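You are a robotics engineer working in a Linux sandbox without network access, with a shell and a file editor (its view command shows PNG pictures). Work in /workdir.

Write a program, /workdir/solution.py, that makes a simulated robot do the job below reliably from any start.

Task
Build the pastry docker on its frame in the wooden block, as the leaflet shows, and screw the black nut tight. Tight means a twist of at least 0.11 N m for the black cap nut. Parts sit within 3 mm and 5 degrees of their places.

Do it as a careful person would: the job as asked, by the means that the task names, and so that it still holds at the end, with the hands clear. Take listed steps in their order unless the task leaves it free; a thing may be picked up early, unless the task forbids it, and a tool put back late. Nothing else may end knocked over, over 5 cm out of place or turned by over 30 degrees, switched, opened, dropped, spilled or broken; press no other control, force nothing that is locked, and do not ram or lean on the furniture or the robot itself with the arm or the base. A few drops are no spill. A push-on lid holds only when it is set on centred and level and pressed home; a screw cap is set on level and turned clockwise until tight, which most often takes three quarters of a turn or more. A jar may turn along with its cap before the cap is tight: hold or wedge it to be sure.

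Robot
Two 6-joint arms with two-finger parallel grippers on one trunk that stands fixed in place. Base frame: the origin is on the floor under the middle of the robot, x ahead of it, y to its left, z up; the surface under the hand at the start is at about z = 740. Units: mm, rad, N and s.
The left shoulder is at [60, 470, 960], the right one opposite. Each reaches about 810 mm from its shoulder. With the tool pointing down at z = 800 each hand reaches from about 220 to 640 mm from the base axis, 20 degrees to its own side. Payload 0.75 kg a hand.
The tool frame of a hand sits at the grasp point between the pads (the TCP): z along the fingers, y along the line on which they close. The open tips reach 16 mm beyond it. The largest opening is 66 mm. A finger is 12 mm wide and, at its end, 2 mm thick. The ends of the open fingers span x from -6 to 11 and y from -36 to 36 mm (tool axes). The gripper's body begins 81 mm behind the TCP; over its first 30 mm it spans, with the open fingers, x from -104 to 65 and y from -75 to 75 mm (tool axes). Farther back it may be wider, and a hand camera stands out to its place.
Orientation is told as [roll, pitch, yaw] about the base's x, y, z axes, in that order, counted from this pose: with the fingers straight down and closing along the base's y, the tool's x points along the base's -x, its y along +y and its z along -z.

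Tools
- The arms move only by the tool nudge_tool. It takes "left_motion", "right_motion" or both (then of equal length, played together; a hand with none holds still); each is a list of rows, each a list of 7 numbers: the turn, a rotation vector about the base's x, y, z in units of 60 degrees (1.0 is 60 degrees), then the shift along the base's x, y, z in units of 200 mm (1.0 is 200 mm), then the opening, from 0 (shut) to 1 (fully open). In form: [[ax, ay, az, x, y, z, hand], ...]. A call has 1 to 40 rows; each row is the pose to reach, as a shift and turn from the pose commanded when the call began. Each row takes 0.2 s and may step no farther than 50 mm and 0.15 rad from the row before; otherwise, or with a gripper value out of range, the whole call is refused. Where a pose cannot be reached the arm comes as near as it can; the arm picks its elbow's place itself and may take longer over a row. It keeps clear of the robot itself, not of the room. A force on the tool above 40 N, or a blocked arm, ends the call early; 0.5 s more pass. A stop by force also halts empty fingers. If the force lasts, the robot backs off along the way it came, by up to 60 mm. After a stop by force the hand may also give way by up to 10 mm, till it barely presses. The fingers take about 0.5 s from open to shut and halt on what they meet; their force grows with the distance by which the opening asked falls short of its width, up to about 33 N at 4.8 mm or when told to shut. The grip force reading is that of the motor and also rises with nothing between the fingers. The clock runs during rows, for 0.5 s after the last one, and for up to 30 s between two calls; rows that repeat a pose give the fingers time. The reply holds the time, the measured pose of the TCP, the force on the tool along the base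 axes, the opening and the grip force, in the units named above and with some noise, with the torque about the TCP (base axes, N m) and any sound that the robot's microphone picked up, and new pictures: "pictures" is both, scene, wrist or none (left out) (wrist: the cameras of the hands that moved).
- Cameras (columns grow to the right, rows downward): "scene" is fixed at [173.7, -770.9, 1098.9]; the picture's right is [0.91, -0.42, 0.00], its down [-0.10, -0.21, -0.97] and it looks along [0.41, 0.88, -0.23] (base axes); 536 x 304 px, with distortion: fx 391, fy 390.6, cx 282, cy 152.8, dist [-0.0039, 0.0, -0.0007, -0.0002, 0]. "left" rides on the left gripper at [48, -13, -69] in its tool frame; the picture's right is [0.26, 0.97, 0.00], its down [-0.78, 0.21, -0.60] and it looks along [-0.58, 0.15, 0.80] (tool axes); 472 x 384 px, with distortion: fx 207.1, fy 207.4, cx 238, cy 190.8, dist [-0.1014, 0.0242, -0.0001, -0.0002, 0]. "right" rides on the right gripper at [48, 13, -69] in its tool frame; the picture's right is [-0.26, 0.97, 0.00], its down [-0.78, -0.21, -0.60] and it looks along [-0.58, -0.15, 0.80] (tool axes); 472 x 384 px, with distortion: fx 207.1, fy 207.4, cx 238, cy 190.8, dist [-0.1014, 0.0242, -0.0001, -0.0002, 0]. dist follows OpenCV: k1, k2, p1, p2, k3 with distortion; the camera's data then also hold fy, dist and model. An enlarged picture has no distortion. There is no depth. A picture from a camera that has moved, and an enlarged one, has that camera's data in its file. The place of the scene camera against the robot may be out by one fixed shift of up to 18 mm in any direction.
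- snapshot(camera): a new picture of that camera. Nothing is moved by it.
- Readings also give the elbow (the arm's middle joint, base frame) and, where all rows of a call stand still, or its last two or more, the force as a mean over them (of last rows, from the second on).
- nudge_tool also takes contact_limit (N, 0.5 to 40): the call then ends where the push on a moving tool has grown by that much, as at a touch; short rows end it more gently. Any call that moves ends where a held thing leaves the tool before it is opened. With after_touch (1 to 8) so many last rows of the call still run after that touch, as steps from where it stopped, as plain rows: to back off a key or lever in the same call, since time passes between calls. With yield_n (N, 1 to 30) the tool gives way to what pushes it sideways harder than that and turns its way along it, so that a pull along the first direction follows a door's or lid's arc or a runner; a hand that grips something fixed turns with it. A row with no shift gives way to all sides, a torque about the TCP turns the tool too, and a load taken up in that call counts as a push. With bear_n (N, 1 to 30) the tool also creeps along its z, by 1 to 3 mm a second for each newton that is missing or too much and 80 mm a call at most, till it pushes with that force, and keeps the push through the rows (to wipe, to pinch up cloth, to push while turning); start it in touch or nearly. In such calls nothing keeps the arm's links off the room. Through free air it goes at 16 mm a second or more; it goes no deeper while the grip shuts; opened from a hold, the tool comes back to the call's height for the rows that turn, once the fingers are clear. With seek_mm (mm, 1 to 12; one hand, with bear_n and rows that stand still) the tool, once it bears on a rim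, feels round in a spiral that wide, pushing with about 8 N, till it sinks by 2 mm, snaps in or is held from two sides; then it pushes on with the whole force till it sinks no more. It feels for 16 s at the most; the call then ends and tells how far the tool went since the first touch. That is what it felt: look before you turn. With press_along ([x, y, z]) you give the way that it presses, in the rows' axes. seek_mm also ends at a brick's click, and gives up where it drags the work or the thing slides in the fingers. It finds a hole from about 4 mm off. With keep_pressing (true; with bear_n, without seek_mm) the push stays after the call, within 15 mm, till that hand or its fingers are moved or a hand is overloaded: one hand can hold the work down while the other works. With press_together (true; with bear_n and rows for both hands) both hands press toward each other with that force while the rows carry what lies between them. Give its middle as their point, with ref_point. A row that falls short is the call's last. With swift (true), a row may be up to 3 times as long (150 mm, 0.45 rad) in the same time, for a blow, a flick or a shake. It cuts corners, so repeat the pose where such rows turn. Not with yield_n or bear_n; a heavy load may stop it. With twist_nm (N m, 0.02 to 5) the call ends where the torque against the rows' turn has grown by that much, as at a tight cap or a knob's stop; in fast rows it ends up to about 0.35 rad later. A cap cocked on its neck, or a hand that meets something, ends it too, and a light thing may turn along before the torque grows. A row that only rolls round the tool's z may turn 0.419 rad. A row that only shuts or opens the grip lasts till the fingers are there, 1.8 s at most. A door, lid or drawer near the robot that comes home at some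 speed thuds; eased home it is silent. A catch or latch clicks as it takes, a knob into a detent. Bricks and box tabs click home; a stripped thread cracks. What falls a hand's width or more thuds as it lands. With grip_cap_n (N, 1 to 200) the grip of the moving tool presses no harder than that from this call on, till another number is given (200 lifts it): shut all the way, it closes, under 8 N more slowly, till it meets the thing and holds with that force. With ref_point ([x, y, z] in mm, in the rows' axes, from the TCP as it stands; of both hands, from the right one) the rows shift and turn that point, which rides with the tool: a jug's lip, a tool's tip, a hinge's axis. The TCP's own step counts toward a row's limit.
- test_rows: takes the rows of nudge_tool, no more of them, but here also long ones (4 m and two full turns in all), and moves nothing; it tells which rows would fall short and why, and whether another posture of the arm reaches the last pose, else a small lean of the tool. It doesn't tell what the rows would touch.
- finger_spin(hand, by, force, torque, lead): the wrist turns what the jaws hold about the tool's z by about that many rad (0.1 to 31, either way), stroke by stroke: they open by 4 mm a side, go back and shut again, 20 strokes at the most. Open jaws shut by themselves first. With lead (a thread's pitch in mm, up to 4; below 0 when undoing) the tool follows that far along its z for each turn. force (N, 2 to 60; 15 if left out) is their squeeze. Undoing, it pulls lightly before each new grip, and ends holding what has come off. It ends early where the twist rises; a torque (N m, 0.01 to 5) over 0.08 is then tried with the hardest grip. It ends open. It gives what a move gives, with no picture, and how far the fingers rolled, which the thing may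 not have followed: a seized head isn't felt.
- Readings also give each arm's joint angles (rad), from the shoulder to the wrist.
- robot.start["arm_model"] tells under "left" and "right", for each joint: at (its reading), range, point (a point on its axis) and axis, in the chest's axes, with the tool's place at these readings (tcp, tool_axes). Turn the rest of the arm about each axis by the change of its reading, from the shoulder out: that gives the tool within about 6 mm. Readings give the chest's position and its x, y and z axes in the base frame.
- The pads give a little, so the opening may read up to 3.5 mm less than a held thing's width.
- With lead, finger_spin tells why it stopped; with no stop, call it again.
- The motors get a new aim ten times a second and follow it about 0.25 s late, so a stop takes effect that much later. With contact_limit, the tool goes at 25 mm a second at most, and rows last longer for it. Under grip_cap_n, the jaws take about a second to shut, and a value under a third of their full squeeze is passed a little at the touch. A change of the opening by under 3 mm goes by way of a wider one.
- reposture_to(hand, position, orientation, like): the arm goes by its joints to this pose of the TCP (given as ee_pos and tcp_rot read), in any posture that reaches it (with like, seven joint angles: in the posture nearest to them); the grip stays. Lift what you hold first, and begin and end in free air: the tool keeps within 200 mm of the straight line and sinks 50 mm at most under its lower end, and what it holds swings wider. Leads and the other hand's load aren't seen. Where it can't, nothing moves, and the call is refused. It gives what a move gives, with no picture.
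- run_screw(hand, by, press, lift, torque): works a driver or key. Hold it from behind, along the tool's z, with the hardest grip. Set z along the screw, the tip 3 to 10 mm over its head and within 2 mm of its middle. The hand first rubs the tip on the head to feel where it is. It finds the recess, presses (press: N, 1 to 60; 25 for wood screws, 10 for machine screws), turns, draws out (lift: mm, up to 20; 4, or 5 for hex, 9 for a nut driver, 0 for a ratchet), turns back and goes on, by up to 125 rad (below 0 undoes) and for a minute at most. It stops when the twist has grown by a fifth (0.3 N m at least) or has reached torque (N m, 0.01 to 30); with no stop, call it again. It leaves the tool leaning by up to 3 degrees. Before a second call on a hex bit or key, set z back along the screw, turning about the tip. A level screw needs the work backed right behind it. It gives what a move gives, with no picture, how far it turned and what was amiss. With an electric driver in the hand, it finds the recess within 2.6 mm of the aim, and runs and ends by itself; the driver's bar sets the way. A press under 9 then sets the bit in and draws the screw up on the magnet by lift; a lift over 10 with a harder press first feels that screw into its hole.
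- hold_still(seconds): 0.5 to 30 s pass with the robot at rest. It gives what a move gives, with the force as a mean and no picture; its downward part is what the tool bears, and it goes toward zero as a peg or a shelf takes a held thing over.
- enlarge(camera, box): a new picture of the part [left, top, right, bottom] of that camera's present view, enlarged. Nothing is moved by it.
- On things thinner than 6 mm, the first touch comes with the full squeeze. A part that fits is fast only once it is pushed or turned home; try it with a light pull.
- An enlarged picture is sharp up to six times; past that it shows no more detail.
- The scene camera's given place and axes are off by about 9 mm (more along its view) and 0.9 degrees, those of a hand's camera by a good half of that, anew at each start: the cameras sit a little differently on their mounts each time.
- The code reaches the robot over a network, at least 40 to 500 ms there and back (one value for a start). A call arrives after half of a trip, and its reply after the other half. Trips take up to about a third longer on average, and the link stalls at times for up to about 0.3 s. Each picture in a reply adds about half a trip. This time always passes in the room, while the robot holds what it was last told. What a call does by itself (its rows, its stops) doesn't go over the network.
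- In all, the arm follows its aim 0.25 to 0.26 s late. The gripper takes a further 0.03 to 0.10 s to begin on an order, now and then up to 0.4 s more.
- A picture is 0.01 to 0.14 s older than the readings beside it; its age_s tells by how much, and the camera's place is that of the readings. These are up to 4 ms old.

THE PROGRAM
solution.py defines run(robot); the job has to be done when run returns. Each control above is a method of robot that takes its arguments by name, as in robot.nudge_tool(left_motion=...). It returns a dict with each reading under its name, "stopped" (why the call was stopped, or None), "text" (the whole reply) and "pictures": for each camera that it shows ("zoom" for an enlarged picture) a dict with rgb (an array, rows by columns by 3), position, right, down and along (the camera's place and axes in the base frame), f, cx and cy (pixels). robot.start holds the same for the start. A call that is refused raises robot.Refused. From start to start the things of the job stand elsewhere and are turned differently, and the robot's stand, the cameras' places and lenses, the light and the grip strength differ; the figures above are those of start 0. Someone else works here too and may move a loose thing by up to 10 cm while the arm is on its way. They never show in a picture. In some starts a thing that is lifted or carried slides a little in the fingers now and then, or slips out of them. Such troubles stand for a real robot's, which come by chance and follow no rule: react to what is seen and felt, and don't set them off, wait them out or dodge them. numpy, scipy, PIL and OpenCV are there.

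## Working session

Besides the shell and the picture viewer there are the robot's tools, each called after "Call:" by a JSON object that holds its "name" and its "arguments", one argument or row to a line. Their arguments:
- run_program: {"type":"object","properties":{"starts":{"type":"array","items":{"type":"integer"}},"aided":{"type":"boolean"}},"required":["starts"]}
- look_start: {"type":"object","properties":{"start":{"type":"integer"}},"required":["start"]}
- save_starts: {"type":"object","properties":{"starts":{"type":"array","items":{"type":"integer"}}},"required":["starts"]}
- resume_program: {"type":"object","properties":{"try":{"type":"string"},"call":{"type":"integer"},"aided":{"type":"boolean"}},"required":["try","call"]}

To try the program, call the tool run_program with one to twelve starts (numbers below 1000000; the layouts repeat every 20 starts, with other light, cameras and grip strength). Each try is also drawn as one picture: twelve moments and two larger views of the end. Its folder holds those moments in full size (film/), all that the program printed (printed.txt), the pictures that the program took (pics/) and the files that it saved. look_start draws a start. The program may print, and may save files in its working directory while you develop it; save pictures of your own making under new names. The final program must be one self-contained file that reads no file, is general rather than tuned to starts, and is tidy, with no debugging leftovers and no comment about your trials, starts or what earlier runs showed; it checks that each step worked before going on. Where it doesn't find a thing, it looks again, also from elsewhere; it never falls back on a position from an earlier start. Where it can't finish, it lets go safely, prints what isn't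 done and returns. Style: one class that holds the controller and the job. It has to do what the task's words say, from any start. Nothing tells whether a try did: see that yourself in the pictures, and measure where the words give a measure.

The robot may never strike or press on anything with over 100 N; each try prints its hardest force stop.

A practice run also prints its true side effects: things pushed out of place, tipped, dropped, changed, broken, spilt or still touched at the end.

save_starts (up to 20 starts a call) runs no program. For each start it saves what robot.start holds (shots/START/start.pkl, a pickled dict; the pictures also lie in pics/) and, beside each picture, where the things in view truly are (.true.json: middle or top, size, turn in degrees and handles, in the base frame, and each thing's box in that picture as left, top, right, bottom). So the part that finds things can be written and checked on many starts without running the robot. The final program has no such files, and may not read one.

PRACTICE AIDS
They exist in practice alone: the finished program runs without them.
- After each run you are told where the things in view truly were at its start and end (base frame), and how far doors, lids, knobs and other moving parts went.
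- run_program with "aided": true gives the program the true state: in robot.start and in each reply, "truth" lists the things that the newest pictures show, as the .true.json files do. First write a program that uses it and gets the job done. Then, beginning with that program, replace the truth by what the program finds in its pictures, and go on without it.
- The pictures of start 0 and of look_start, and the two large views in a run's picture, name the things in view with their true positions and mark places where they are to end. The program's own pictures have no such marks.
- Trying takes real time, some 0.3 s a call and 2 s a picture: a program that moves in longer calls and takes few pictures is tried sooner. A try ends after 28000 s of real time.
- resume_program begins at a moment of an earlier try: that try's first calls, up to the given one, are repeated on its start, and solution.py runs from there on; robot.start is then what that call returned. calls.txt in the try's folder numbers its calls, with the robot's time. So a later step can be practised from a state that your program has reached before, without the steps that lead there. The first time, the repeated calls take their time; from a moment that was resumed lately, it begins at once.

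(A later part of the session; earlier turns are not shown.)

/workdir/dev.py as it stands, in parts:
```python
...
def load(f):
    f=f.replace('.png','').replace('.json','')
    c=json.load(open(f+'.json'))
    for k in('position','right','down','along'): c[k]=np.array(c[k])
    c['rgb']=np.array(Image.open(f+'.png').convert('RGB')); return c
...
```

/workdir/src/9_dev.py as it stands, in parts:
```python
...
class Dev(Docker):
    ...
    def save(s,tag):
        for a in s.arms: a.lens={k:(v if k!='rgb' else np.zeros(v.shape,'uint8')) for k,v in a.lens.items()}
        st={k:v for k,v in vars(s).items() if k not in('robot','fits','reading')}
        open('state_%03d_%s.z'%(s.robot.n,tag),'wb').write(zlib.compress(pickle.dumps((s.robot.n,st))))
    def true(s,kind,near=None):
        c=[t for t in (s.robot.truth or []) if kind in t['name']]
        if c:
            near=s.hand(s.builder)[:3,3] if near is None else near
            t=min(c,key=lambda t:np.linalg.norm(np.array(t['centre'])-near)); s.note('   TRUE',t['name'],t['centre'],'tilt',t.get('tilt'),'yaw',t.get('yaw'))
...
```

```bash
cd /workdir; cat solution.py | sed -n 920,1300p
```

```text
        """Lets a part go and lifts the hand straight up to a height."""
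        self.set_opening(arm, WIDTH[kind] + 16)
        self.glide(arm, shifted(self.hand(arm), UP * max(0, height - self.hand(arm)[2, 3])), free=False)
        arm.opening = FULL_OPENING

    def free_spot(self):
        """A place on the table that both arms reach and where no part has been seen."""
        middle = (self.builder.shoulder + self.helper.shoulder) / 2
        spots = [np.array([middle[0] + 305, middle[1] + side, TABLE_Z]) for side in (0, 75, -75)]
        return max(spots, key=lambda spot: min([70] + [np.linalg.norm(part.frame[:2, 3] - spot[:2])
                                                       for part in self.spotted]))

    def expect_below(self, arm, kind):
        """Notes that a part which has left the hand is to be looked for under it."""
        self.spotted.append(SimpleNamespace(kind=kind, frame=pose([*self.hand(arm)[:2, 3], TABLE_Z])))

    def set_down(self, arm, kind):
        """Sets whatever the hand holds on the table between the arms, and opens it."""
        spot = self.free_spot()
        goal = pose(spot + UP * GRIP_HEIGHT[kind], leaning(self.heading_to(arm, spot), LEAN))
        if self.holding(arm):
            self.travel(arm, shifted(goal, UP * 30))
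        for depth in (3, 8, 13):
            if not self.holding(arm):
                break
            self.glide(arm, shifted(goal, -UP * depth), pace=6, free=False)
            if gap(goal, self.hand(arm))[2] > 3 - depth:
                break
        self.release(arm, kind, max(TABLE_Z + 50, self.hand(arm)[2, 3] + 20))
        self.expect_below(arm, kind)

    def tip_up(self, arm, part):
        """Takes a fallen part across its axis, and tips it toward upright by the hand's lean as it sets it down.

        The hand has room for the whole turn only at the free spot, so a part may need several goes."""
        middle, axis, spot = carry(part.frame, UP * HEIGHT[part.kind] / 2), part.frame[:3, 2], self.free_spot()
        heading, at_spot = self.heading_to(arm, middle), np.linalg.norm(middle - spot) < 90
        if axis[2] < -0.7:
            heading, first, last = heading - at_spot * np.sign(arm.shoulder[1]) * 80 * DEG, -22, 58
        else:
            heading += wrapped(spin_to((0, 0), axis) - heading, np.pi)
            first, last = (0, 58) if np.cos(spin_to((0, 0), axis) - heading) > 0 else (42, -15)
        axes = leaning(heading, first * DEG if at_spot else LEAN)
        self.with_room(arm, [pose(middle, axes)], part.kind)
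        arm.opening = WIDTH[part.kind] + 22
        for short in (0, 6):
            grasp = pose(middle + 3 * axes[:, 2] - turn(UP * heading) @ [short, 0, 0], axes)
            self.travel(arm, shifted(grasp, UP * 45))
            self.settle(arm, grasp, (2.0, 2.0), 3)
            miss = np.abs(gap(self.hand(arm), grasp)[:3]).max()
            if miss < 4:
                break
        if miss > 12:
            return self.set_down(arm, part.kind)
        self.set_opening(arm, 0)
        self.glide(arm, shifted(self.hand(arm), UP * 35), free=False)
        goal = pose(spot + UP * (WIDTH[part.kind] / 2 + 4), leaning(0, last * DEG))
        if self.holding(arm) and not self.travel(arm, shifted(goal, UP * 35)):
            self.settle(arm, goal, (8.0, 3.0), 2)
        self.release(arm, part.kind, self.hand(arm)[2, 3] + 45)
        self.expect_below(arm, part.kind)

    def draw_in(self, arm, part):
        """Slides a part that lies too far out to be gripped toward the arm, with the fingertips on top of it."""
        def touch(height, inward=0.0):
            short = inward + (9.0 if part.kind == "wheel" else -2.0)
            offset = turn(UP * heading) @ [-short, 0, HEIGHT[part.kind] + 4 + height]
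            return pose(part.frame[:3, 3] + offset, leaning(heading, LEAN))

        heading = self.heading_to(arm, part.frame[:3, 3])
        self.with_room(arm, [touch(0)], part.kind)
        self.travel(arm, touch(25))
        if self.sight(arm, part, 6):
            arm.opening = 8.0
            self.settle(arm, touch(6), (2.5, 2.5), 3)
            way = np.linalg.norm(part.frame[:2, 3] - arm.shoulder[:2]) - GRIP_REACH + 18
            self.glide(arm, touch(-7), touch(-7, way), pace=5, free=False)
            self.glide(arm, touch(30, way), free=False)
        arm.opening = FULL_OPENING
        self.expect_below(arm, part.kind)

    def fetch(self, kind):
        """Ends with a part of that kind in the builder's hand. Gives its pose there."""
        misses = draws = 0
        for _ in range(16):
            if self.knocks > 3:
                raise RuntimeError(f"something keeps blocking the way to a {kind}")
            arm, part = self.find(kind)
            if tilt_of(part.frame) > FALLEN:
                self.tip_up(arm, part)
            elif not self.reaches(arm, part.frame[:3, 3], GRIP_REACH + 8 * draws):
                self.draw_in(arm, part)
                draws += 1
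            else:
                near = self.reaches(arm, part.frame[:3, 3])
                sides = DEG * np.array([0, 0, 35, -35, 65, -65] if near else [0, 25, -25])
                sides = sides[self.with_room(arm, [self.grasp_pose(arm, part, side) for side in sides], kind)]
                held = self.pick(arm, part, sides[misses % len(sides)])
                if held is not None and arm is self.builder:
                    return held
                misses = 0 if self.holding(arm) else misses + 1
                self.set_down(arm, kind)
        raise RuntimeError(f"a {kind} could not be picked up")

    # ---- stacking

    @staticmethod
    def seat(level):
        """How far below the tip the underside of the part at that level belongs."""
        return AXLE_LENGTH - 10.0 * level

    def axle_heading(self, kind):
        """The fingers' heading at the axle: clear of the frame's bend, or for the nut where its first stroke begins."""
        tip = self.tip.frame[:3, 3]
        heading = self.heading_to(self.builder, tip)
        if kind == "nut":
            return heading + 15 * DEG
        return heading + np.clip(wrapped(spin_to(tip, self.handle) - heading, np.pi), -20 * DEG, 20 * DEG)

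    def over_tip(self, held, height):
        """The hand pose that has the held part upright at a height above the tip."""
        place = self.tip.frame[:3, 3] + UP * height
        return self.holding_at(held, place, self.axle_heading(ORDER[self.level]))

    def from_tip(self, held):
        """The way from the axle's tip to the held part."""
        return (self.hand(self.builder) @ held)[:3, 3] - self.tip.frame[:3, 3]

    def sight_tip(self):
        """Measures the tip anew. Tells whether it was there.

        The tip is too small to tell its distance well, so its height is taken from the top wheel."""
        arm, (kind, depth) = self.builder, self.landmark()
        self.tip.sightings, height = [], self.tip.frame[2, 3]
        if not (self.sight(arm, self.tip, 6) or self.sight(arm, self.tip, 25)):
            return False
        if kind == "wheel":
            tip, eye = self.tip.frame[:3, 3], self.camera(arm)[:3, 3]
            found = self.measure(arm, kind, any_spin(kind, pose(tip - UP * depth)), 6)
            if found and abs(self.placed(arm, found)[2, 3] + depth - height) < 8:
                height = self.placed(arm, found)[2, 3] + depth
            self.tip.frame = shifted(self.tip.frame, (eye - tip) * (height - tip[2]) / (eye - tip)[2])
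        return True

    def line_up(self, kind, held, touched):
        """Measures the tip and the held part from one pose. Gives the part's pose in the hand, or None.

        A part that has touched the axle may hang on it, and is not carried off to look for the frame."""
        arm = self.builder
        self.travel(arm, self.over_tip(held, 40))
        if not self.holding(arm) or self.sight_tip() or touched:
            return self.check_held(arm, kind, held)
        self.set_down(arm, kind)
        self.find_axle()
        return None

    def hover(self, held):
        """Brings the held part to just above the tip, centred."""
        self.glide(self.builder, self.over_tip(held, 10))
        for _ in range(5):
            self.glide(self.builder, self.over_tip(held, 3.5), pace=4)
            way = self.from_tip(held)
            if np.hypot(*way[:2]) < 0.9 or way[2] < -1:
                break

    def slip_on(self, held, enough):
        """Lowers the held part lightly on the tip. Tells whether it sank by enough."""
        self.hover(held)
        miss = np.zeros(3)
        for depth in (5, 9):
            self.glide(self.builder, shifted(self.over_tip(held, -depth), -miss), pace=3, free=False)
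            way = self.from_tip(held)
            if way[2] < -enough:
                return True
            miss[:2] = way[:2]
        return False

    def thread(self, kind, held):
        """Puts the held part on the axle, lowers it to its seat and lets go. Tells whether it got there."""
        arm = self.builder
        for attempt in range(8):
            held = self.line_up(kind, held, attempt > 0)
            if held is None:
                break
            if self.slip_on(held, 3.5):
                self.glide(arm, self.over_tip(held, -13), pace=6, free=False)
                seen = self.check_held(arm, kind, held, 22 * DEG)
                if seen is not None and np.hypot(*self.from_tip(seen)[:2]) < 5.5 and self.from_tip(seen)[2] < -6:
                    held = shifted(held, carry(seen, 5 * UP) - carry(held, 5 * UP))
                    self.glide(arm, self.over_tip(held, 1 - self.seat(self.level)), pace=10, free=False)
                    self.release(arm, kind, self.tip.frame[2, 3] + 30)
                    return True
        return False

    def seated(self, kind, depth):
        """Whether a part of that kind is seen on the axle, that far below the tip."""
        arm, place = self.builder, self.tip.frame[:3, 3] - UP * depth
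        for side in (0, 25, -25):
            if side or np.linalg.norm(gap(self.hand(arm), self.tip.frame)[:2]) > 15:
                heading = self.axle_heading("wheel") + side * DEG
                self.travel(arm, pose(self.tip.frame[:3, 3] + UP * 30, leaning(heading, LEAN)))
            found = self.measure(arm, kind, any_spin(kind, pose(place)), 5, (4, 0.02))
            if found:
                miss = self.placed(arm, found)[:3, 3] - place
                if np.hypot(*miss[:2]) < 8 and abs(miss[2]) < 4.5:
                    return True
        return False

    def lost_at_axle(self, kind):
        """Frees the builder's hand after a failure. Tells whether the part had left it over the axle."""
        arm = self.builder
        lost = not self.holding(arm) and np.linalg.norm(gap(self.hand(arm), self.tip.frame)[:2]) < 20
        self.set_down(arm, kind)
        return lost

    def stack(self, kind):
        """Puts the next wheel or spacer on the axle and sees that it sits at its place."""
        for _ in range(6):
            threaded = self.thread(kind, self.fetch(kind))
            if (threaded or self.lost_at_axle(kind)) and self.seated(kind, self.seat(self.level)):
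                return
            if threaded:
                raise RuntimeError(f"a {kind} went on the axle but is not seen at its place")
        raise RuntimeError(f"a {kind} would not go on the axle")

    # ---- the nut

    def nut_grasp(self, place, side):
        """The hand pose on the nut, swung about the axle by side (counterclockwise from above).

        The arm does not reach the axle with its fingers upright, so the leaning hand swings round it."""
        heading = self.heading_to(self.builder, place) + side
        return pose(place + turn(UP * heading) @ [3.0, 0, 5.5], leaning(heading, STROKE_LEAN))

    def nut_is_on(self, held):
        """Whether the held nut has sunk over the tip, or else proves to have caught its thread higher up.

        That is tried by a slight lift. Unless the top wheel is seen to stay behind, the hand goes back down."""
        arm, (kind, depth) = self.builder, self.landmark()
        seen, start = self.check_held(arm, "nut", held, 20 * DEG), self.hand(arm)
        way = self.from_tip(held if seen is None else seen)
        if not self.holding(arm) or way[2] < -2.2 and np.hypot(*way[:2]) < 5:
            return self.holding(arm)
        for lift in (7, 10, 13):
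            self.glide(arm, shifted(start, UP * lift), pace=4, free=False)
            if gap(start, self.hand(arm))[2] > 6:
                break
        place = self.tip.frame[:3, 3] - UP * depth
        found = self.measure(arm, kind, any_spin(kind, pose(place + UP * 3)), 8, (6, 0.02), in_view=0.8)
        caught = found is None or np.linalg.norm(self.placed(arm, found)[:3, 3] - place) > 3.3
        if caught:
            self.glide(arm, start, pace=4, free=False)
        return caught

    def start_nut(self, held):
        """Sets the held nut on the tip and gives it a first stroke under a light push. Tells whether it is on."""
        arm = self.builder
        for attempt in range(8):
            held = self.line_up("nut", held, attempt > 0)
            if held is None:
                break
            if (self.slip_on(held, 2.0) or self.nut_is_on(held)) and self.holding(arm):
                place = self.tip.frame[:3, 3] - UP * (NUT_SET_ON + 4)
                self.glide(arm, self.holding_at(held, place, self.axle_heading("nut") - 45 * DEG), pace=14, free=False)
                if self.nut_is_on(held):
                    return True
        return False

    def regrip_nut(self, place, side, force):
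        """Opens, swings back to a side, measures the nut and grips it. Gives its place, or None if it is gone."""
        arm = self.builder
        for back_off in (0, 10, 25, 10):
            self.set_opening(arm, WIDTH["nut"] + 14)
            self.glide(arm, shifted(self.nut_grasp(place, side), UP * back_off), pace=33)
            found = self.measure(arm, "nut", [pose(place)], 5, (6, 0.01))
            miss = self.placed(arm, found)[:3, 3] - place if found else None
            if miss is None or np.hypot(*miss[:2]) > 12 or abs(miss[2]) > 5:
                continue
            place = place + miss
            if np.abs(gap(self.hand(arm), self.nut_grasp(place, side))[:3]).max() > 2.5:
                self.settle(arm, self.nut_grasp(place, side), (2.0, 2.0), 3)
            if abs(self.set_opening(arm, 0, grip_cap_n=force) - WIDTH["nut"]) < 4:
                self.tip.frame[:2, 3] = place[:2]
                return place
        return None

    def twist(self):
        """The clockwise twist that the builder's motors read."""
        return self.reading[self.builder.name + "_torque"][2]

    def tighten(self, place, idle):
        """Turns the gripped nut on by small steps. Gives the twist that it bears beyond the idle reading."""
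        twists = [0.0]
        for side in np.arange(17, -14, -3) * DEG:
            if self.glide(self.builder, self.nut_grasp(place, side), pace=5, free=False):
                break
            twists.append(self.twist() - idle)
            if twists[-1] > AIMED_TWIST and twists[-2] > TIGHT or min(twists[-5:]) > 1.3 * TIGHT:
                return np.mean(twists[-2:])
        return 0.0

    def screw(self):
        """Turns the nut down stroke by stroke until it is tight. Tells whether it stayed on the axle."""
        arm, place = self.builder, self.tip.frame[:3, 3] - UP * NUT_SET_ON
        idle, resisted = [0.0], False
        for stroke in range(40):
            place = self.regrip_nut(place, 20 * DEG if resisted else STROKE, 200 if resisted else 20)
            if place is None:
                return False
            if resisted:
                twist, resisted = self.tighten(place, np.median(idle)), False
                if twist > TIGHT:
                    print(f"The nut bears a twist of {twist:.2f} N m.")
                    return True
            else:
                end = shifted(self.nut_grasp(place, -STROKE), -UP * (2 if stroke < 3 else 0))
                resisted = self.glide(arm, end, pace=33, free=False, twist_nm=0.13)
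                if not resisted:
                    idle.append(self.twist())
                    resisted = idle[-1] > np.median(idle) + TIGHT or stroke > 28
        raise RuntimeError("the nut does not get tight")

    def fit_nut(self):
        """Puts the nut on, screws it tight and sees that it is home."""
        arm = self.builder
        for _ in range(5):
            if self.start_nut(self.fetch("nut")) or self.lost_at_axle("nut") and self.seated("nut", NUT_SET_ON):
                tight = self.screw()
                self.release(arm, "nut", self.tip.frame[2, 3] + 30)
                if tight and self.seated("nut", NUT_HOME):
                    return
                if tight:
                    raise RuntimeError("the nut is tight but not seen at its place")
            self.set_opening(arm, FULL_OPENING, grip_cap_n=200)
        raise RuntimeError("the nut would not go on the axle")

    # ---- the job

    def build(self):
        for arm in self.arms:
            self.regain_aim(arm)
        for arm in (self.helper, self.builder):
            self.learn_arm(arm)
        self.find_axle()
        for kind in ORDER:
            if kind == "nut":
                self.fit_nut()
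            else:
                self.stack(kind)
            self.level += 1

    def clear_away(self):
        """Lets go of whatever is held, safely, and takes the hand away from the work."""
        arm = self.working
        if arm is None:
            return
        kind = ORDER[min(self.level, len(ORDER) - 1)]
        if self.holding(arm) and self.near_frame(self.hand(arm)[:3, 3], 12) and \
                self.hand(arm)[2, 3] < self.tip.frame[2, 3] + 6:
            self.release(arm, kind, self.tip.frame[2, 3] + 30)
        elif self.holding(arm):
            self.set_down(arm, kind)
        self.park(arm)

    def run(self):
        try:
            self.build()
            print("The docker is built and its nut is tight.")
        except Exception as trouble:
            print(f"Not done: {trouble}. Still to fit: {', '.join(ORDER[self.level:])}.")
        try:
            self.clear_away()
        except self.robot.Refused as trouble:
            print(f"Not done: the hand could not be taken clear ({trouble}).")


def run(robot):
    Docker(robot).run()
```

```bash
cd /workdir; head -3 runs/035_start84/calls.txt | cut -c1-300; grep -n repos runs/035_start84/calls.txt | cut -c1-140
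```

```text
1 0.8 s reposture_to
2 1.6 s reposture_to
3 5.1 s nudge_tool
1:1 0.8 s reposture_to
2:2 1.6 s reposture_to
54:54 91.3 s reposture_to
292:292 507.9 s reposture_to
406:406 819.6 s reposture_to
409:409 823.8 s reposture_to
417:417 838.9 s reposture_to
420:420 843.3 s reposture_to
428:428 858.4 s reposture_to
431:431 862.3 s reposture_to
439:439 877.6 s reposture_to
442:442 881.5 s reposture_to
446:446 888.3 s reposture_to
451:451 897.1 s reposture_to
454:454 900.4 s reposture_to
462:462 915.2 s reposture_to
465:465 918.5 s reposture_to
469:469 925.1 s reposture_to
474:474 933.9 s reposture_to
477:477 937.6 s reposture_to
485:485 952.4 s reposture_to
488:488 956.6 s reposture_to
496:496 971.4 s reposture_to
499:499 975.0 s reposture_to
```

```bash
cd /workdir; sed -n 280,330p runs/035_start84/calls.txt | tr '\n' ';' | cut -c1-1800; echo; ls runs/035_start84/pics | grep png | tr '\n' ' ' | cut -c1-3000; cat mont.py; ls src; cat mk.sh
```

```text
280 490.2 s enlarge;281 491.5 s enlarge;282 494.2 s nudge_tool;283 495.7 s nudge_tool;284 497.0 s nudge_tool;285 498.6 s nudge_tool;286 500.6 s nudge_tool;287 502.1 s nudge_tool;288 502.2 s enlarge;289 502.7 s enlarge;290 504.2 s enlarge;291 507.1 s nudge_tool;292 507.9 s reposture_to;293 509.4 s nudge_tool;294 510.8 s nudge_tool;295 512.5 s nudge_tool;296 514.0 s nudge_tool;297 515.6 s nudge_tool;298 516.6 s nudge_tool;299 517.9 s nudge_tool;300 518.0 s enlarge;301 521.3 s nudge_tool;302 521.5 s enlarge;303 525.6 s nudge_tool;304 525.8 s enlarge;305 530.4 s nudge_tool;306 530.5 s snapshot;307 534.6 s nudge_tool;308 534.7 s snapshot;309 535.2 s enlarge;310 540.7 s nudge_tool;311 540.8 s enlarge;312 544.3 s nudge_tool;313 553.3 s nudge_tool;314 554.7 s nudge_tool;315 556.4 s nudge_tool;316 560.5 s nudge_tool;317 560.6 s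 snapshot;318 564.5 s nudge_tool;319 570.1 s nudge_tool;320 570.2 s snapshot;321 576.1 s nudge_tool;322 581.7 s nudge_tool;323 581.9 s snapshot;324 585.8 s nudge_tool;325 585.9 s snapshot;326 586.5 s enlarge;327 591.9 s nudge_tool;328 592.0 s enlarge;329 595.9 s nudge_tool;330 605.0 s nudge_tool;

000_left.png 000_right.png 000_scene.png 005_zoom.png 007_right.png 008_zoom.png 010_zoom.png 013_zoom.png 016_zoom.png 018_zoom.png 021_zoom.png 023_right.png 027_zoom.png 030_left.png 031_zoom.png 033_zoom.png 036_zoom.png 038_zoom.png 041_zoom.png 043_zoom.png 046_left.png 048_left.png 051_zoom.png 052_zoom.png 054_left.png 055_zoom.png 059_zoom.png 064_zoom.png 072_left.png 073_zoom.png 077_zoom.png 082_zoom.png 084_zoom.png 085_zoom.png 092_zoom.png 097_zoom.png 099_left.png 100_zoom.png 101_zoom.png 105_zoom.png 109_zoom.png 112_zoom.png 113_zoom.png 114_zoom.png 119_zoom.png 124_zoom.png 127_left.png 128_zoom.png 131_zoom.png 136_zoom.png 138_zoom.png 139_zoom.png 140_zoom.png 146_zoom.png 151_zoom.png 155_right.png 156_zoom.png 157_zoom.png 160_zoom.png 165_zoom.png 173_left.png 174_zoom.png 175_zoom.png 179_zoom.png 183_zoom.png 185_zoom.png 186_zoom.png 187_zoom.png 195_zoom.png 199_zoom.png 203_right.png 204_zoom.png 207_zoom.png 212_zoom.png 220_left.png 221_zoom.png 224_zoom.png 231_zoom.png 233_zoom.png 234_zoom.png 235_zoom.png 242_zoom.png 246_zoom.png 249_right.png 250_zoom.png 251_zoom.png 255_zoom.png 259_zoom.png 267_left.png 268_zoom.png 269_zoom.png 272_zoom.png 277_zoom.png 279_zoom.png 280_zoom.png 281_zoom.png 286_zoom.png 290_zoom.png 294_right.png 295_zoom.png 298_zoom.png 302_zoom.png 310_left.png 311_zoom.png 314_zoom.png 319_zoom.png 321_zoom.png 322_zoom.png 323_zoom.png 330_zoom.png 331_zoom.png 332_zoom.png 343_zoom.png 345_zoom.png 347_zoom.png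 349_left.png 351_left.png 352_zoom.png 355_zoom.png 361_left.png 365_right.png 368_left.png 370_left.png 371_zoom.png 373_zoom.png 379_left.png 381_left.png 383_left.png 384_zoom.png 386_zoom.png 393_left.png 395_left.png 396_zoom.png 398_zoom.png 405_left.png 407_left.png 408_zoom.png 410_zoom.png 416_left.png 420_right.png 423_left.png 424_zoom.png 426_zoom.png 431_left.png 435_right.png 438_left.png 439_zoom.png 441_zoom.png 449_left.png 451_left.png 453_left.png 454_zoom.png 458_zoom.png 464_left.png 465_zoom.png 469_zoom.png 476_left.png 477_zoom.png 481_zoom.png 487_left.png 488_zoom.png 492_zoom.png 500_left.png 501_zoom.png 505_zoom.png 511_left.png 512_zoom.png 516_zoom.png 523_left.png 524_zoom.png 528_zoom.png 535_left.png 536_zoom.png 540_zoom.png 546_left.png 547_zoom.png 551_zoom.png 
import sys
from PIL import Image, ImageDraw
def mont(files,out,cols=2,scale=1.0,label=True):
    ims=[Image.open(f).convert('RGB') if isinstance(f,str) else f for f in files]
    ims=[im.resize((int(im.width*scale),int(im.height*scale)),Image.LANCZOS) for im in ims]
    w=max(i.width for i in ims);h=max(i.height for i in ims)
    rows=(len(ims)+cols-1)//cols
    M=Image.new('RGB',(w*cols,h*rows))
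    d=ImageDraw.Draw(M)
    for k,im in enumerate(ims):
        M.paste(im,((k%cols)*w,(k//cols)*h))
        if label and isinstance(files[k],str): d.text(((k%cols)*w+2,(k//cols)*h+2),'/'.join(files[k].split('/')[-3:]).replace('/pics',''),fill=(0,255,0))
    M.save(out)
if __name__=='__main__':
    mont(sys.argv[4:],sys.argv[1],int(sys.argv[2]),float(sys.argv[3]))
1_geom.py
2_vision.py
2b_blobs.py
3_ctrl.py
4_job.py
9_dev.py
#!/bin/bash
cat src/[1-8]*.py src/9_dev.py > solution.py
if [ -n "$2" ]; then echo "BLOB='$(base64 -w0 $2)'" >> solution.py; fi
cat $1 >> solution.py
python -c "import solution"
```

```bash
cd /workdir; P=runs/035_start84/pics; python mont.py /tmp/m.png 4 0.66 $P/314_zoom.png $P/319_zoom.png $P/321_zoom.png $P/323_zoom.png $P/330_zoom.png $P/331_zoom.png $P/332_zoom.png $P/343_zoom.png $P/349_left.png $P/351_left.png $P/352_zoom.png $P/355_zoom.png $P/370_left.png $P/371_zoom.png $P/373_zoom.png $P/453_left.png $P/454_zoom.png $P/458_zoom.png $P/546_left.png $P/551_zoom.png
```

```text
(no output)
```

View /tmp/m.png

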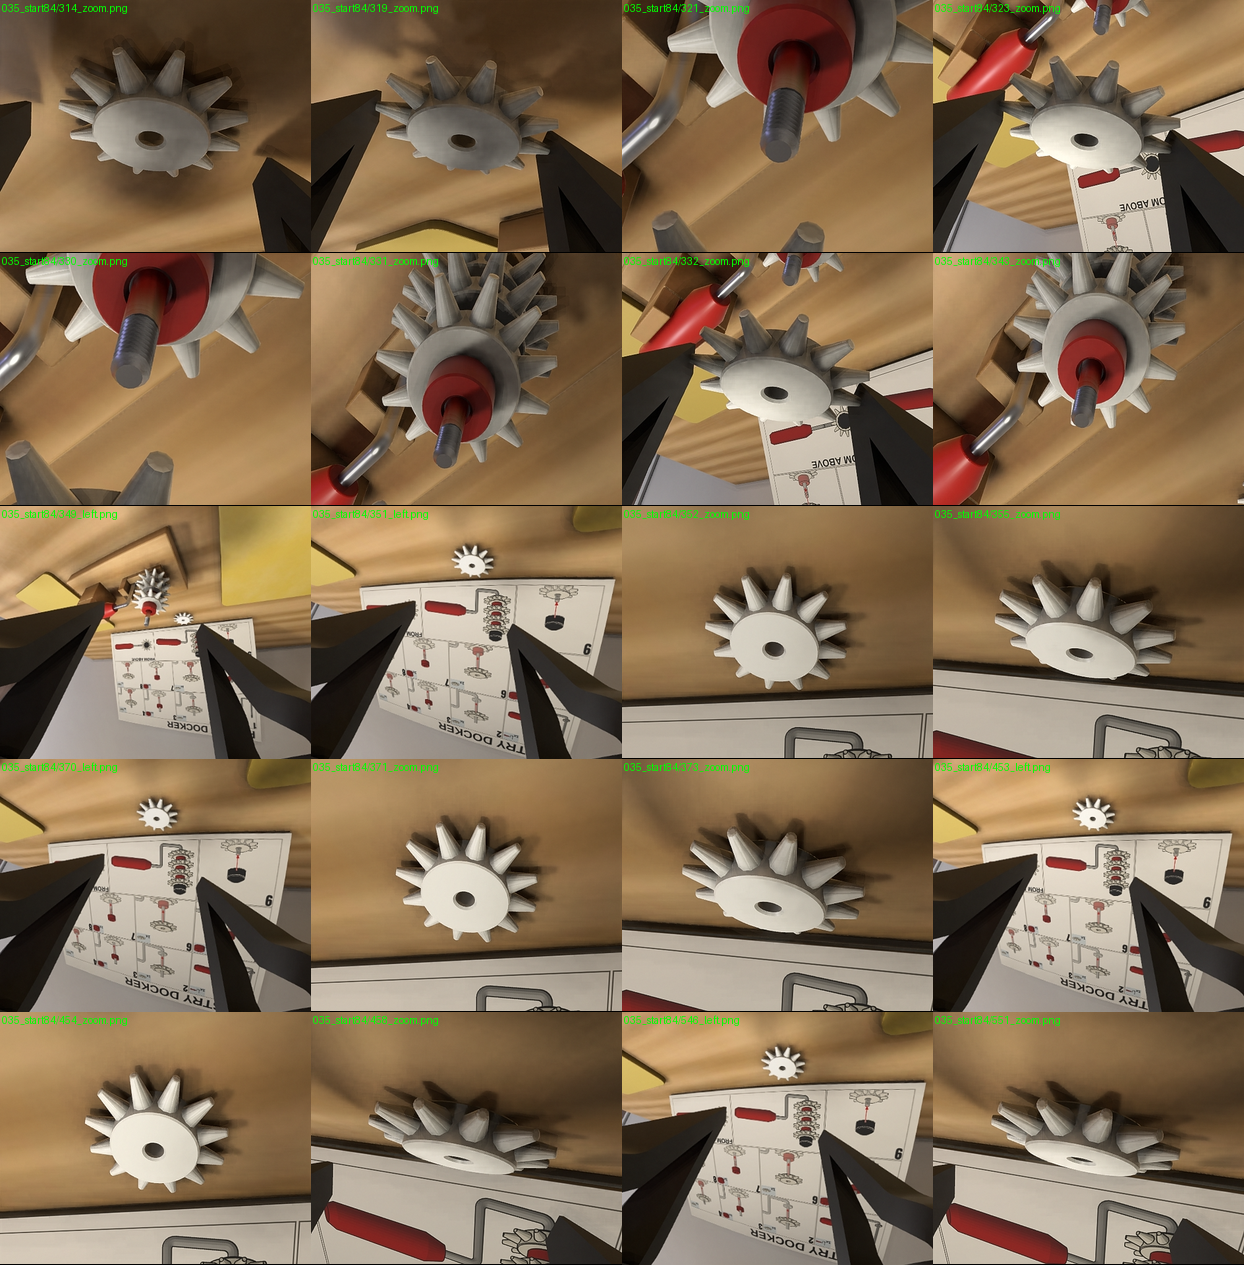

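```bash
cd /workdir; cat x12.py; echo ------; cat src/9_dev.py; echo -----; cat x8.py; echo ----; sed -n 316,425p runs/035_start84/calls.txt | awk '{printf "%s %s %s; ", $1,$2,substr($4,1,4)}'
```

```text
PL=[(705,133),(693,94),(702,85),(700,-110),(690,-80),(672,-95),(685,70)]
class Far(Dev):
    only=None
    def scan(s,arm,point,distance):
        v,f=super().scan(arm,point,distance)
        if s.only is not None:
            ok=lambda p: np.linalg.norm(p.frame[:2,3]-s.only[:2])<55 or p.frame[0,3]<480
            s.spotted=[p for p in s.spotted if ok(p)]; f=[p for p in f if ok(p)]
        return v,f
    def build(s):
        for arm in s.arms: s.regain_aim(arm)
        for arm in (s.helper,s.builder): s.learn_arm(arm)
        s.find_axle()
        for kind in ('wheel','spacer','nut'):
            p=np.array([*PL[s.rng.integers(len(PL)) if kind!='wheel' else s.k],TABLE_Z+0.])
            if kind=='nut' and p[1]<0: p[1]*=-1; p[1]+=20
            arm=s.builder if p[1]>0 else s.helper
            s.only=None
            pl=[q for q in s.scan(arm,s.survey_points(arm)[0],280)[1] if q.kind==kind]
            if not pl: s.note('HARNESS none',kind); continue
            part=[q for q in s.scan(arm,pl[0].frame[:3,3],190)[1] if q.kind==kind][0]
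            if not s.sight(arm,part,14) or s.pick(arm,part,0) is None: s.note('HARNESS miss'); s.set_down(arm,kind); continue
            h=s.heading_to(arm,p); out=turn(UP*h)[:,0]; r=np.linalg.norm((p-arm.shoulder)[:2]); q=p-out*max(0,r-700)
            g=s.grasp_pose(arm,SimpleNamespace(kind='nut',frame=pose(q)),0)
            s.travel(arm,shifted(g,UP*45)); s.glide(arm,shifted(g,UP*(3 if kind=='wheel' else 0)),pace=8,free=False); s.release(arm,kind,TABLE_Z+50)
            arm.opening=4.; e=WIDTH[kind]/2-1
            s.glide(arm,shifted(g,UP*35-out*(e+14))); s.glide(arm,shifted(g,-out*(e+14))); s.glide(arm,shifted(g,out*(max(0,r-700)-e)),pace=5,free=False); s.glide(arm,shifted(g,UP*45-out*40),free=False); arm.opening=66.
            s.park(arm); s.spotted=[]; s.only=p; s.note('FAR',kind,p)
            held=s.fetch(kind); s.note('GOT',kind)
            s.only=None
            if kind=='nut': s.set_down(s.builder,kind)
            else:
                ok=s.thread(kind,held); s.note('THREADED',ok); s.level+=1
def run(robot):
    d=Far(robot); d.rng=np.random.default_rng(int(abs(robot.start['left_ee_pos'][0])*10)); d.k=int(d.rng.integers(1000))%len(PL)
    d.note('k',d.k)
    try: d.run()
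    finally: d.dump()
------

import pickle, time
from PIL import Image
np.set_printoptions(precision=2, suppress=True, linewidth=220)
LOG=[]
def log(*w):
    if not LOG: LOG.append(open('log.txt','w'))
    print(*w,file=LOG[0],flush=True)
class Spy:
    def __init__(s, robot):
        s.robot=robot; s.start=robot.start; s.Refused=robot.Refused; s.n=0; s.t=0; s.truth=robot.start.get('truth'); s.log=[]
    def __getattr__(s, name):
        def f(**k):
            r=getattr(s.robot,name)(**k); s.n+=1; s.t=r.get('time',s.t)
            if r.get('truth'): s.truth=r['truth']
            s.log.append((s.n,name,k,{a:b for a,b in r.items() if a not in('pictures','text')}))
            if r.get('stopped'): log('  [%d] STOPPED'%s.n,name,r['stopped'])
            extra=[l for l in r['text'].split('\n') if not l.startswith(('time','left_','right_','chest','left joints','right joints')) and 'it has an f' not in l and l.strip()] if name not in('snapshot',) else []
            if extra: log('  [%d] %s:'%(s.n,name),' | '.join(extra)[:400])
            return r
        return f
class Dev(Docker):
    def __init__(s, robot):
        s.fits=[]
        super().__init__(Spy(robot))
    def note(s,*w):
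        if w[0]=='=== LEVEL': s.save('level%d'%w[1])
        log('[%d %.0fs]'%(s.robot.n,s.robot.t),*[round(x,2) if isinstance(x,float) else x for x in w])
    def seen(s,view,kind,frame,score):
        s.note('seen',kind,frame[:3,3],'axis',np.degrees(frame[:2,2]),'score',float(score))
        if kind in WIDTH: s.true(kind,frame[:3,3])
        s.fits.append(dict(n=s.robot.n,kind=kind,frame=frame,score=score,cam=view.frame,joints=view.joints,f=view.f,centre=view.centre))
        im=np.clip(view.rgb,0,255).astype('uint8').copy(); Image.fromarray(im).save('raw_%03d.png'%s.robot.n)
        _,px,_,_,outer=traced(view,kind,frame)
        for u,o in zip(px,outer): cv2.circle(im,tuple(np.round(np.clip(u,-99,999)).astype(int)),0 if kind=='tip' else 1,(0,255,0) if o else (0,120,255),-1)
        cv2.putText(im,'%d %s %.2f'%(s.robot.n,kind,score),(4,376),0,.6,(255,255,255),1)
        Image.fromarray(im).save('fit_%03d_%s.jpg'%(s.robot.n,kind),quality=88)
    def from_tip(s,held):
        w=super().from_tip(held); s.note('from tip',w); return w
    def dump(s):
        pickle.dump(dict(fits=s.fits,log=s.robot.log,arms=[{k:v for k,v in vars(a).items() if k!='lens'} for a in s.arms]),open('log.pkl','wb'))
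    def save(s,tag):
        for a in s.arms: a.lens={k:(v if k!='rgb' else np.zeros(v.shape,'uint8')) for k,v in a.lens.items()}
        st={k:v for k,v in vars(s).items() if k not in('robot','fits','reading')}
        open('state_%03d_%s.z'%(s.robot.n,tag),'wb').write(zlib.compress(pickle.dumps((s.robot.n,st))))
    def true(s,kind,near=None):
        c=[t for t in (s.robot.truth or []) if kind in t['name']]
        if c:
            near=s.hand(s.builder)[:3,3] if near is None else near
            t=min(c,key=lambda t:np.linalg.norm(np.array(t['centre'])-near)); s.note('   TRUE',t['name'],t['centre'],'tilt',t.get('tilt'),'yaw',t.get('yaw'))
import zlib,base64
def restore(robot,blob):
    d=Dev.__new__(Dev); d.fits=[]; d.robot=Spy(robot)
    d.robot.n,st=pickle.loads(zlib.decompress(base64.b64decode(blob))); vars(d).update(st)
    d.take(robot.start if 'left_ee_pos' in robot.start else d.robot.hold_still(seconds=.5)); return d
-----
def run(robot):
    d=Dev(robot)
    try: d.run()
    finally: d.dump()
----
316 560.5 nudg; 317 560.6 snap; 318 564.5 nudg; 319 570.1 nudg; 320 570.2 snap; 321 576.1 nudg; 322 581.7 nudg; 323 581.9 snap; 324 585.8 nudg; 325 585.9 snap; 326 586.5 enla; 327 591.9 nudg; 328 592.0 enla; 329 595.9 nudg; 330 605.0 nudg; 331 606.5 nudg; 332 610.6 nudg; 333 610.8 snap; 334 614.7 nudg; 335 614.9 snap; 336 619.0 nudg; 337 619.1 snap; 338 619.6 enla; 339 625.1 nudg; 340 625.2 enla; 341 629.0 nudg; 342 631.2 nudg; 343 640.4 nudg; 344 641.8 nudg; 345 646.0 nudg; 346 646.1 snap; 347 650.1 nudg; 348 650.2 snap; 349 650.8 enla; 350 656.2 nudg; 351 656.4 enla; 352 660.3 nudg; 353 669.4 nudg; 354 670.2 nudg; 355 671.7 nudg; 356 675.9 nudg; 357 676.0 snap; 358 680.3 nudg; 359 680.4 snap; 360 680.9 enla; 361 685.8 nudg; 362 685.9 enla; 363 689.7 nudg; 364 698.9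 nudg; 365 699.7 nudg; 366 701.2 nudg; 367 705.4 nudg; 368 705.5 snap; 369 709.5 nudg; 370 715.2 nudg; 371 715.3 snap; 372 721.3 nudg; 373 727.2 nudg; 374 727.4 snap; 375 727.9 enla; 376 734.0 nudg; 377 734.1 enla; 378 737.9 nudg; 379 747.1 nudg; 380 748.5 nudg; 381 752.7 nudg; 382 752.8 snap; 383 756.8 nudg; 384 762.5 nudg; 385 762.6 snap; 386 768.6 nudg; 387 774.5 nudg; 388 774.6 snap; 389 775.1 enla; 390 780.4 nudg; 391 780.5 enla; 392 784.6 nudg; 393 786.8 nudg; 394 795.9 nudg; 395 796.7 nudg; 396 798.1 nudg; 397 802.3 nudg; 398 802.4 snap; 399 806.4 nudg; 400 806.5 snap; 401 810.7 nudg; 402 810.8 snap; 403 811.3 enla; 404 816.9 nudg; 405 818.7 nudg; 406 819.6 repo; 407 819.7 enla; 408 822.9 nudg; 409 823.8 repo; 410 824.8 nudg; 411 826.1 nudg; 412 829.6 nudg; 413 829.8 snap; 414 830.3 enla; 415 836.1 nudg; 416 838.0 nudg; 417 838.9 repo; 418 839.0 enla; 419 842.4 nudg; 420 843.3 repo; 421 844.3 nudg; 422 845.6 nudg; 423 849.2 nudg; 424 849.3 snap; 425 849.8 enla; 
```

```bash
cd /workdir; P=runs/035_start84/pics; python mont.py /tmp/m.png 3 1.0 $P/319_zoom.png $P/323_zoom.png $P/332_zoom.png $P/321_zoom.png $P/322_zoom.png $P/330_zoom.png; for d in runs/022* runs/027* runs/029*; do grep -l "Not done" $d/printed.txt; done; grep -h STOPPED runs/02[279]*/log.txt | sed 's/.*STOPPED//' | cut -c1-70 | sed 's/[0-9.]\+/N/g' | sort | uniq -c
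```

```text
runs/022_start48/printed.txt
runs/027_start54/printed.txt
runs/029_start70/printed.txtgrep: runs/02[279]*/log.txt: No such file or directory
```

View /tmp/m.png

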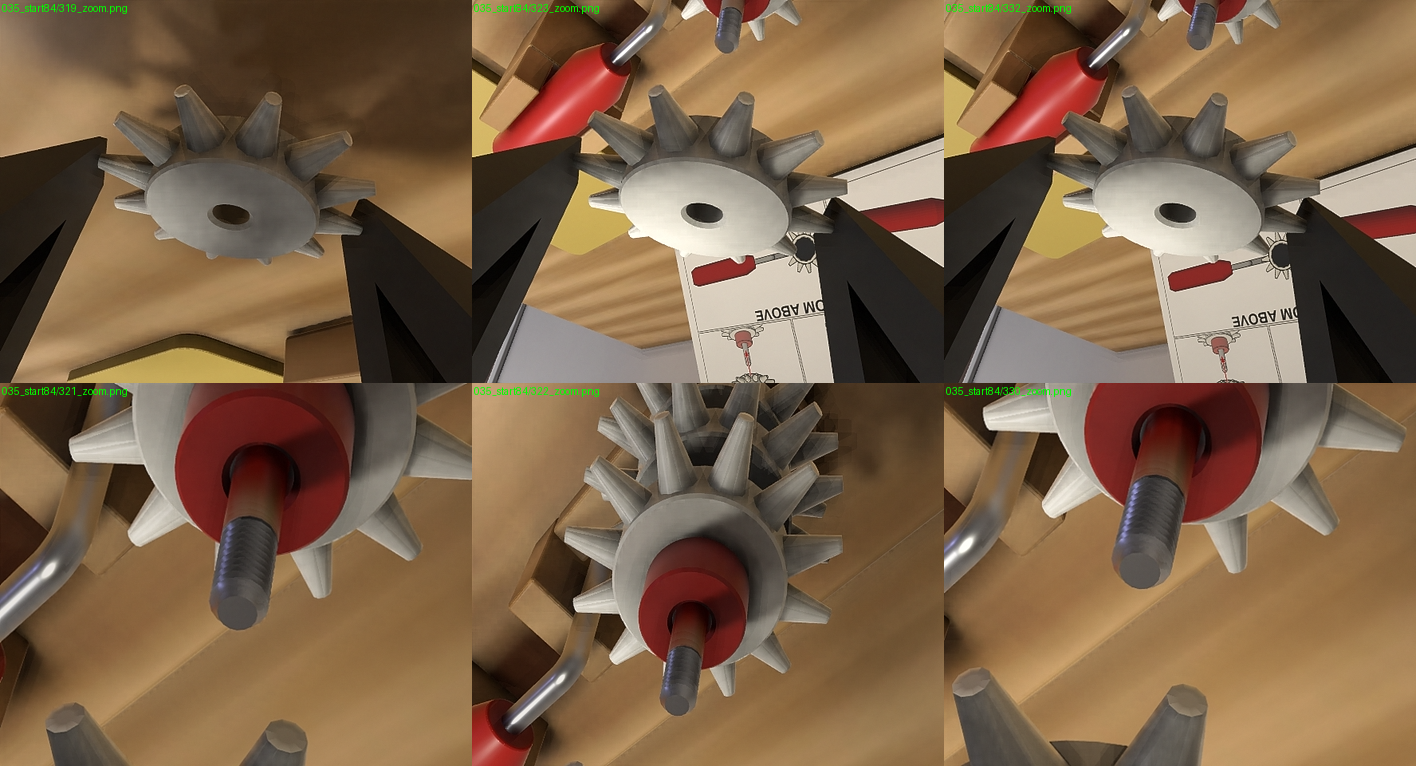

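```bash
cd /workdir; ls shots | tr '\n' ' '; python - <<'E'
import json,glob
for s in (0,4,7,13):
    f=glob.glob(f'shots/{s}/pics/*scene.true.json')
    if not f: continue
    d=json.load(open(f[0]))
    d=d if isinstance(d,list) else d.get('things',d)
    print(s)
    for t in d:
        if any(k in t['name'] for k in ('block','frame','leaflet','board','card')): print('  ',{k:v for k,v in t.items() if k!='box'})
E
python - <<'E'
import pickle,numpy as np
np.set_printoptions(precision=2,suppress=True)
s=pickle.load(open('/workdir/shots/4/start.pkl','rb'))
m=s['arm_model']['left']
for k,v in m.items(): print(k,np.array(v).tolist())
E
grep -l "FAR wheel" runs/03[34]*/log.txt | while read f; do echo $f $(grep -E "FAR wheel|GOT wheel" $f | tr '\n' ' '); done
```

```text
0 1 10 11 12 13 14 15 16 17 18 19 2 3 4 5 6 7 8 9 0
   {'name': 'docker frame', 'centre': [536.0, -13.0, 817.0], 'size': [175.0, 24.0, 97.0], 'yaw': -90.0, 'tilt': 0, 'foot_top_z': [768.0, 865.0]}
   {'name': 'wooden assembly block', 'centre': [536.0, 0.0, 783.0], 'size': [210.0, 100.0, 86.0], 'yaw': -90.0, 'tilt': 0, 'foot_top_z': [740.0, 826.0]}
   {'name': 'yellow cutting board', 'centre': [566.0, 255.0, 744.0], 'size': [180.0, 220.0, 9.0], 'yaw': -91.0, 'tilt': 0, 'foot_top_z': [740.0, 749.0]}
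   {'name': 'yellow cutting board', 'centre': [570.0, -263.0, 744.0], 'size': [180.0, 220.0, 9.0], 'yaw': -93.0, 'tilt': 0, 'foot_top_z': [740.0, 749.0]}
4
   {'name': 'docker frame', 'centre': [536.0, -13.0, 817.0], 'size': [175.0, 24.0, 97.0], 'yaw': -90.0, 'tilt': 0, 'foot_top_z': [768.0, 865.0]}
   {'name': 'wooden assembly block', 'centre': [536.0, 0.0, 783.0], 'size': [210.0, 100.0, 86.0], 'yaw': -90.0, 'tilt': 0, 'foot_top_z': [740.0, 826.0]}
   {'name': 'yellow cutting board', 'centre': [567.0, 253.0, 744.0], 'size': [180.0, 220.0, 9.0], 'yaw': -94.0, 'tilt': 0, 'foot_top_z': [740.0, 749.0]}
7
   {'name': 'docker frame', 'centre': [536.0, -13.0, 817.0], 'size': [175.0, 24.0, 97.0], 'yaw': -90.0, 'tilt': 0, 'foot_top_z': [768.0, 865.0]}
   {'name': 'yellow cutting board', 'centre': [566.0, 250.0, 744.0], 'size': [180.0, 220.0, 9.0], 'yaw': -90.0, 'tilt': 0, 'foot_top_z': [740.0, 749.0]}
   {'name': 'wooden assembly block', 'centre': [536.0, 0.0, 783.0], 'size': [210.0, 100.0, 86.0], 'yaw': -90.0, 'tilt': 0, 'foot_top_z': [740.0, 826.0]}
   {'name': 'yellow cutting board', 'centre': [567.0, -243.0, 744.0], 'size': [180.0, 220.0, 9.0], 'yaw': -81.0, 'tilt': 0, 'foot_top_z': [740.0, 749.0]}
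13
   {'name': 'docker frame', 'centre': [536.0, -13.0, 817.0], 'size': [175.0, 24.0, 97.0], 'yaw': -90.0, 'tilt': 0, 'foot_top_z': [768.0, 865.0]}
   {'name': 'wooden assembly block', 'centre': [536.0, 0.0, 783.0], 'size': [210.0, 100.0, 86.0], 'yaw': -90.0, 'tilt': 0, 'foot_top_z': [740.0, 826.0]}
   {'name': 'yellow cutting board', 'centre': [566.0, -250.0, 744.0], 'size': [180.0, 220.0, 9.0], 'yaw': -90.0, 'tilt': 0, 'foot_top_z': [740.0, 749.0]}
at [0.87947, 0.16389, 0.0, 1.31423, 0.00087, 1.68704, 0.87755]
range [[-3.05433, 3.05433], [-1.81514, 1.22173], [0.0, 0.0], [0.03491, 3.10669], [-3.05433, 3.05433], [-1.8326, 2.19911], [-3.05433, 3.05433]]
point [[60.0, 470.0, -48.0], [60.0, 470.0, 0.0], [60.0, 470.0, 0.0], [128.7, 387.0, 286.3], [255.6, 233.6, 304.8], [319.1, 156.9, 314.0], [317.5, 158.7, 209.3]]
axis [[0.0, 0.0, -1.0], [0.7705, 0.6375, 0.0], [0.0, 0.0, 0.0], [0.7705, 0.6375, 0.0], [-0.6348, 0.7671, -0.0926], [0.7705, 0.6374, -0.0009], [0.0157, -0.0175, 0.9997]]
slides [False, False, False, False, False, False, False]
tcp [316.0, 160.4, 114.3]
tool_axes [[-0.9999, 0.0012, 0.0149], [0.0014, 0.9998, 0.0175], [-0.0149, 0.0175, -0.9997]]
```

```bash
cd /workdir; cat ed.py; grep -n "WRIST_REACH\|GRIP_REACH\|FAR_REACH\|with_room\|BODY" src/*.py | cut -c1-170; grep -n -A22 "def draw_in" src/4_job.py; ls runs | grep -E "^03[0-4]" | tr '\n' ' '; grep -H -E "FAR |GOT |Not done" runs/03[0-4]*/log.txt | cut -c1-100 | head -40
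```

```text
def sub(f,a,b,n=1):
    s=open(f).read(); assert a in s,(f,a); open(f,'w').write(s.replace(a,b) if n==0 else s.replace(a,b,n))
def cut(f,a,b,new):
    s=open(f).read(); i=s.index(a); j=s.index(b,i); open(f,'w').write(s[:i]+new+s[j:])
g,v,b,c,j='src/1_geom.py','src/2_vision.py','src/2b_blobs.py','src/3_ctrl.py','src/4_job.py'
src/1_geom.py:48:ARM_LENGTH, WRIST_REACH, WRIST_BEND = 606.0, 584.0, 0.17
src/1_geom.py:53:REACH, GRIP_REACH, FAR_REACH = 675.0, 700.0, 765.0
src/1_geom.py:56:BODY = np.array([[-95.0, -63.0, -300.0], [50.0, 63.0, -109.0]])
src/1_geom.py:149:        if stretch < WRIST_REACH and np.linalg.norm(np.cross(goal[:3, 2], forearm)) > WRIST_BEND:
src/1_geom.py:151:        goal = pose(goal[:3, 3], turn(outward * (0.5 if stretch > WRIST_REACH else -0.5) * DEG) @ goal[:3, :3])
src/4_job.py:18:    def with_room(self, arm, goals, kind):
src/4_job.py:21:        free = ~((BODY[0] < frame) & (frame < BODY[1])).all(2).any(1)
src/4_job.py:86:                 if self.reaches(arm, place, FAR_REACH)
src/4_job.py:170:            noted = [(arm, place) for arm in self.arms for place in places if self.reaches(arm, place, FAR_REACH)]
src/4_job.py:300:        self.with_room(arm, [pose(middle, axes)], part.kind)
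src/4_job.py:327:        self.with_room(arm, [touch(0)], part.kind)
src/4_job.py:332:            way = np.linalg.norm(part.frame[:2, 3] - arm.shoulder[:2]) - GRIP_REACH + 18
src/4_job.py:347:            elif not self.reaches(arm, part.frame[:3, 3], GRIP_REACH + 8 * draws):
src/4_job.py:353:                sides = sides[self.with_room(arm, [self.grasp_pose(arm, part, side) for side in sides], kind)]
319:    def draw_in(self, arm, part):
320-        """Slides a part that lies too far out to be gripped toward the arm, with the fingertips on top of it."""
321-        def touch(height, inward=0.0):
322-            short = inward + (9.0 if part.kind == "wheel" else -2.0)
323-            offset = turn(UP * heading) @ [-short, 0, HEIGHT[part.kind] + 4 + height]
324-            return pose(part.frame[:3, 3] + offset, leaning(heading, LEAN))
325-
326-        heading = self.heading_to(arm, part.frame[:3, 3])
327-        self.with_room(arm, [touch(0)], part.kind)
328-        self.travel(arm, touch(25))
329-        if self.sight(arm, part, 6):
330-            arm.opening = 8.0
331-            self.settle(arm, touch(6), (2.5, 2.5), 3)
332-            way = np.linalg.norm(part.frame[:2, 3] - arm.shoulder[:2]) - GRIP_REACH + 18
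333-            self.glide(arm, touch(-7), touch(-7, way), pace=5, free=False)
334-            self.glide(arm, touch(30, way), free=False)
335-        arm.opening = FULL_OPENING
336-        self.expect_below(arm, part.kind)
337-
338-    def fetch(self, kind):
339-        """Ends with a part of that kind in the builder's hand. Gives its pose there."""
340-        misses = draws = 0
341-        for _ in range(16):
030_start70 031_start70 032_start1 032_start13 032_start15 032_start2 032_start7 032_start70 033_start11 033_start12 033_start5 033_start6 033_start70 033_start9 034_start11 034_start12 034_start16 034_start17 034_start18 034_start19 
```

```bash
cd /workdir; python - <<'E'
from PIL import Image
import glob
a=Image.open('runs/035_start84/film/10_842s.png'); b=Image.open('runs/035_start84/film/08_605s.png'); c=Image.open('runs/035_start84/film/09_715s.png');d=Image.open('runs/035_start84/film/05_222s.png')
print(a.size)
w,h=a.size
M=Image.new('RGB',(1400,1000))
for k,im in enumerate((a,b,c,d)):
    M.paste(im.crop((int(w*.3),int(h*.25),int(w*.75),int(h*.82))).resize((700,500),Image.LANCZOS),((k%2)*700,(k//2)*500))
M.save('/tmp/m.png')
E
```

```text
(640, 400)
```

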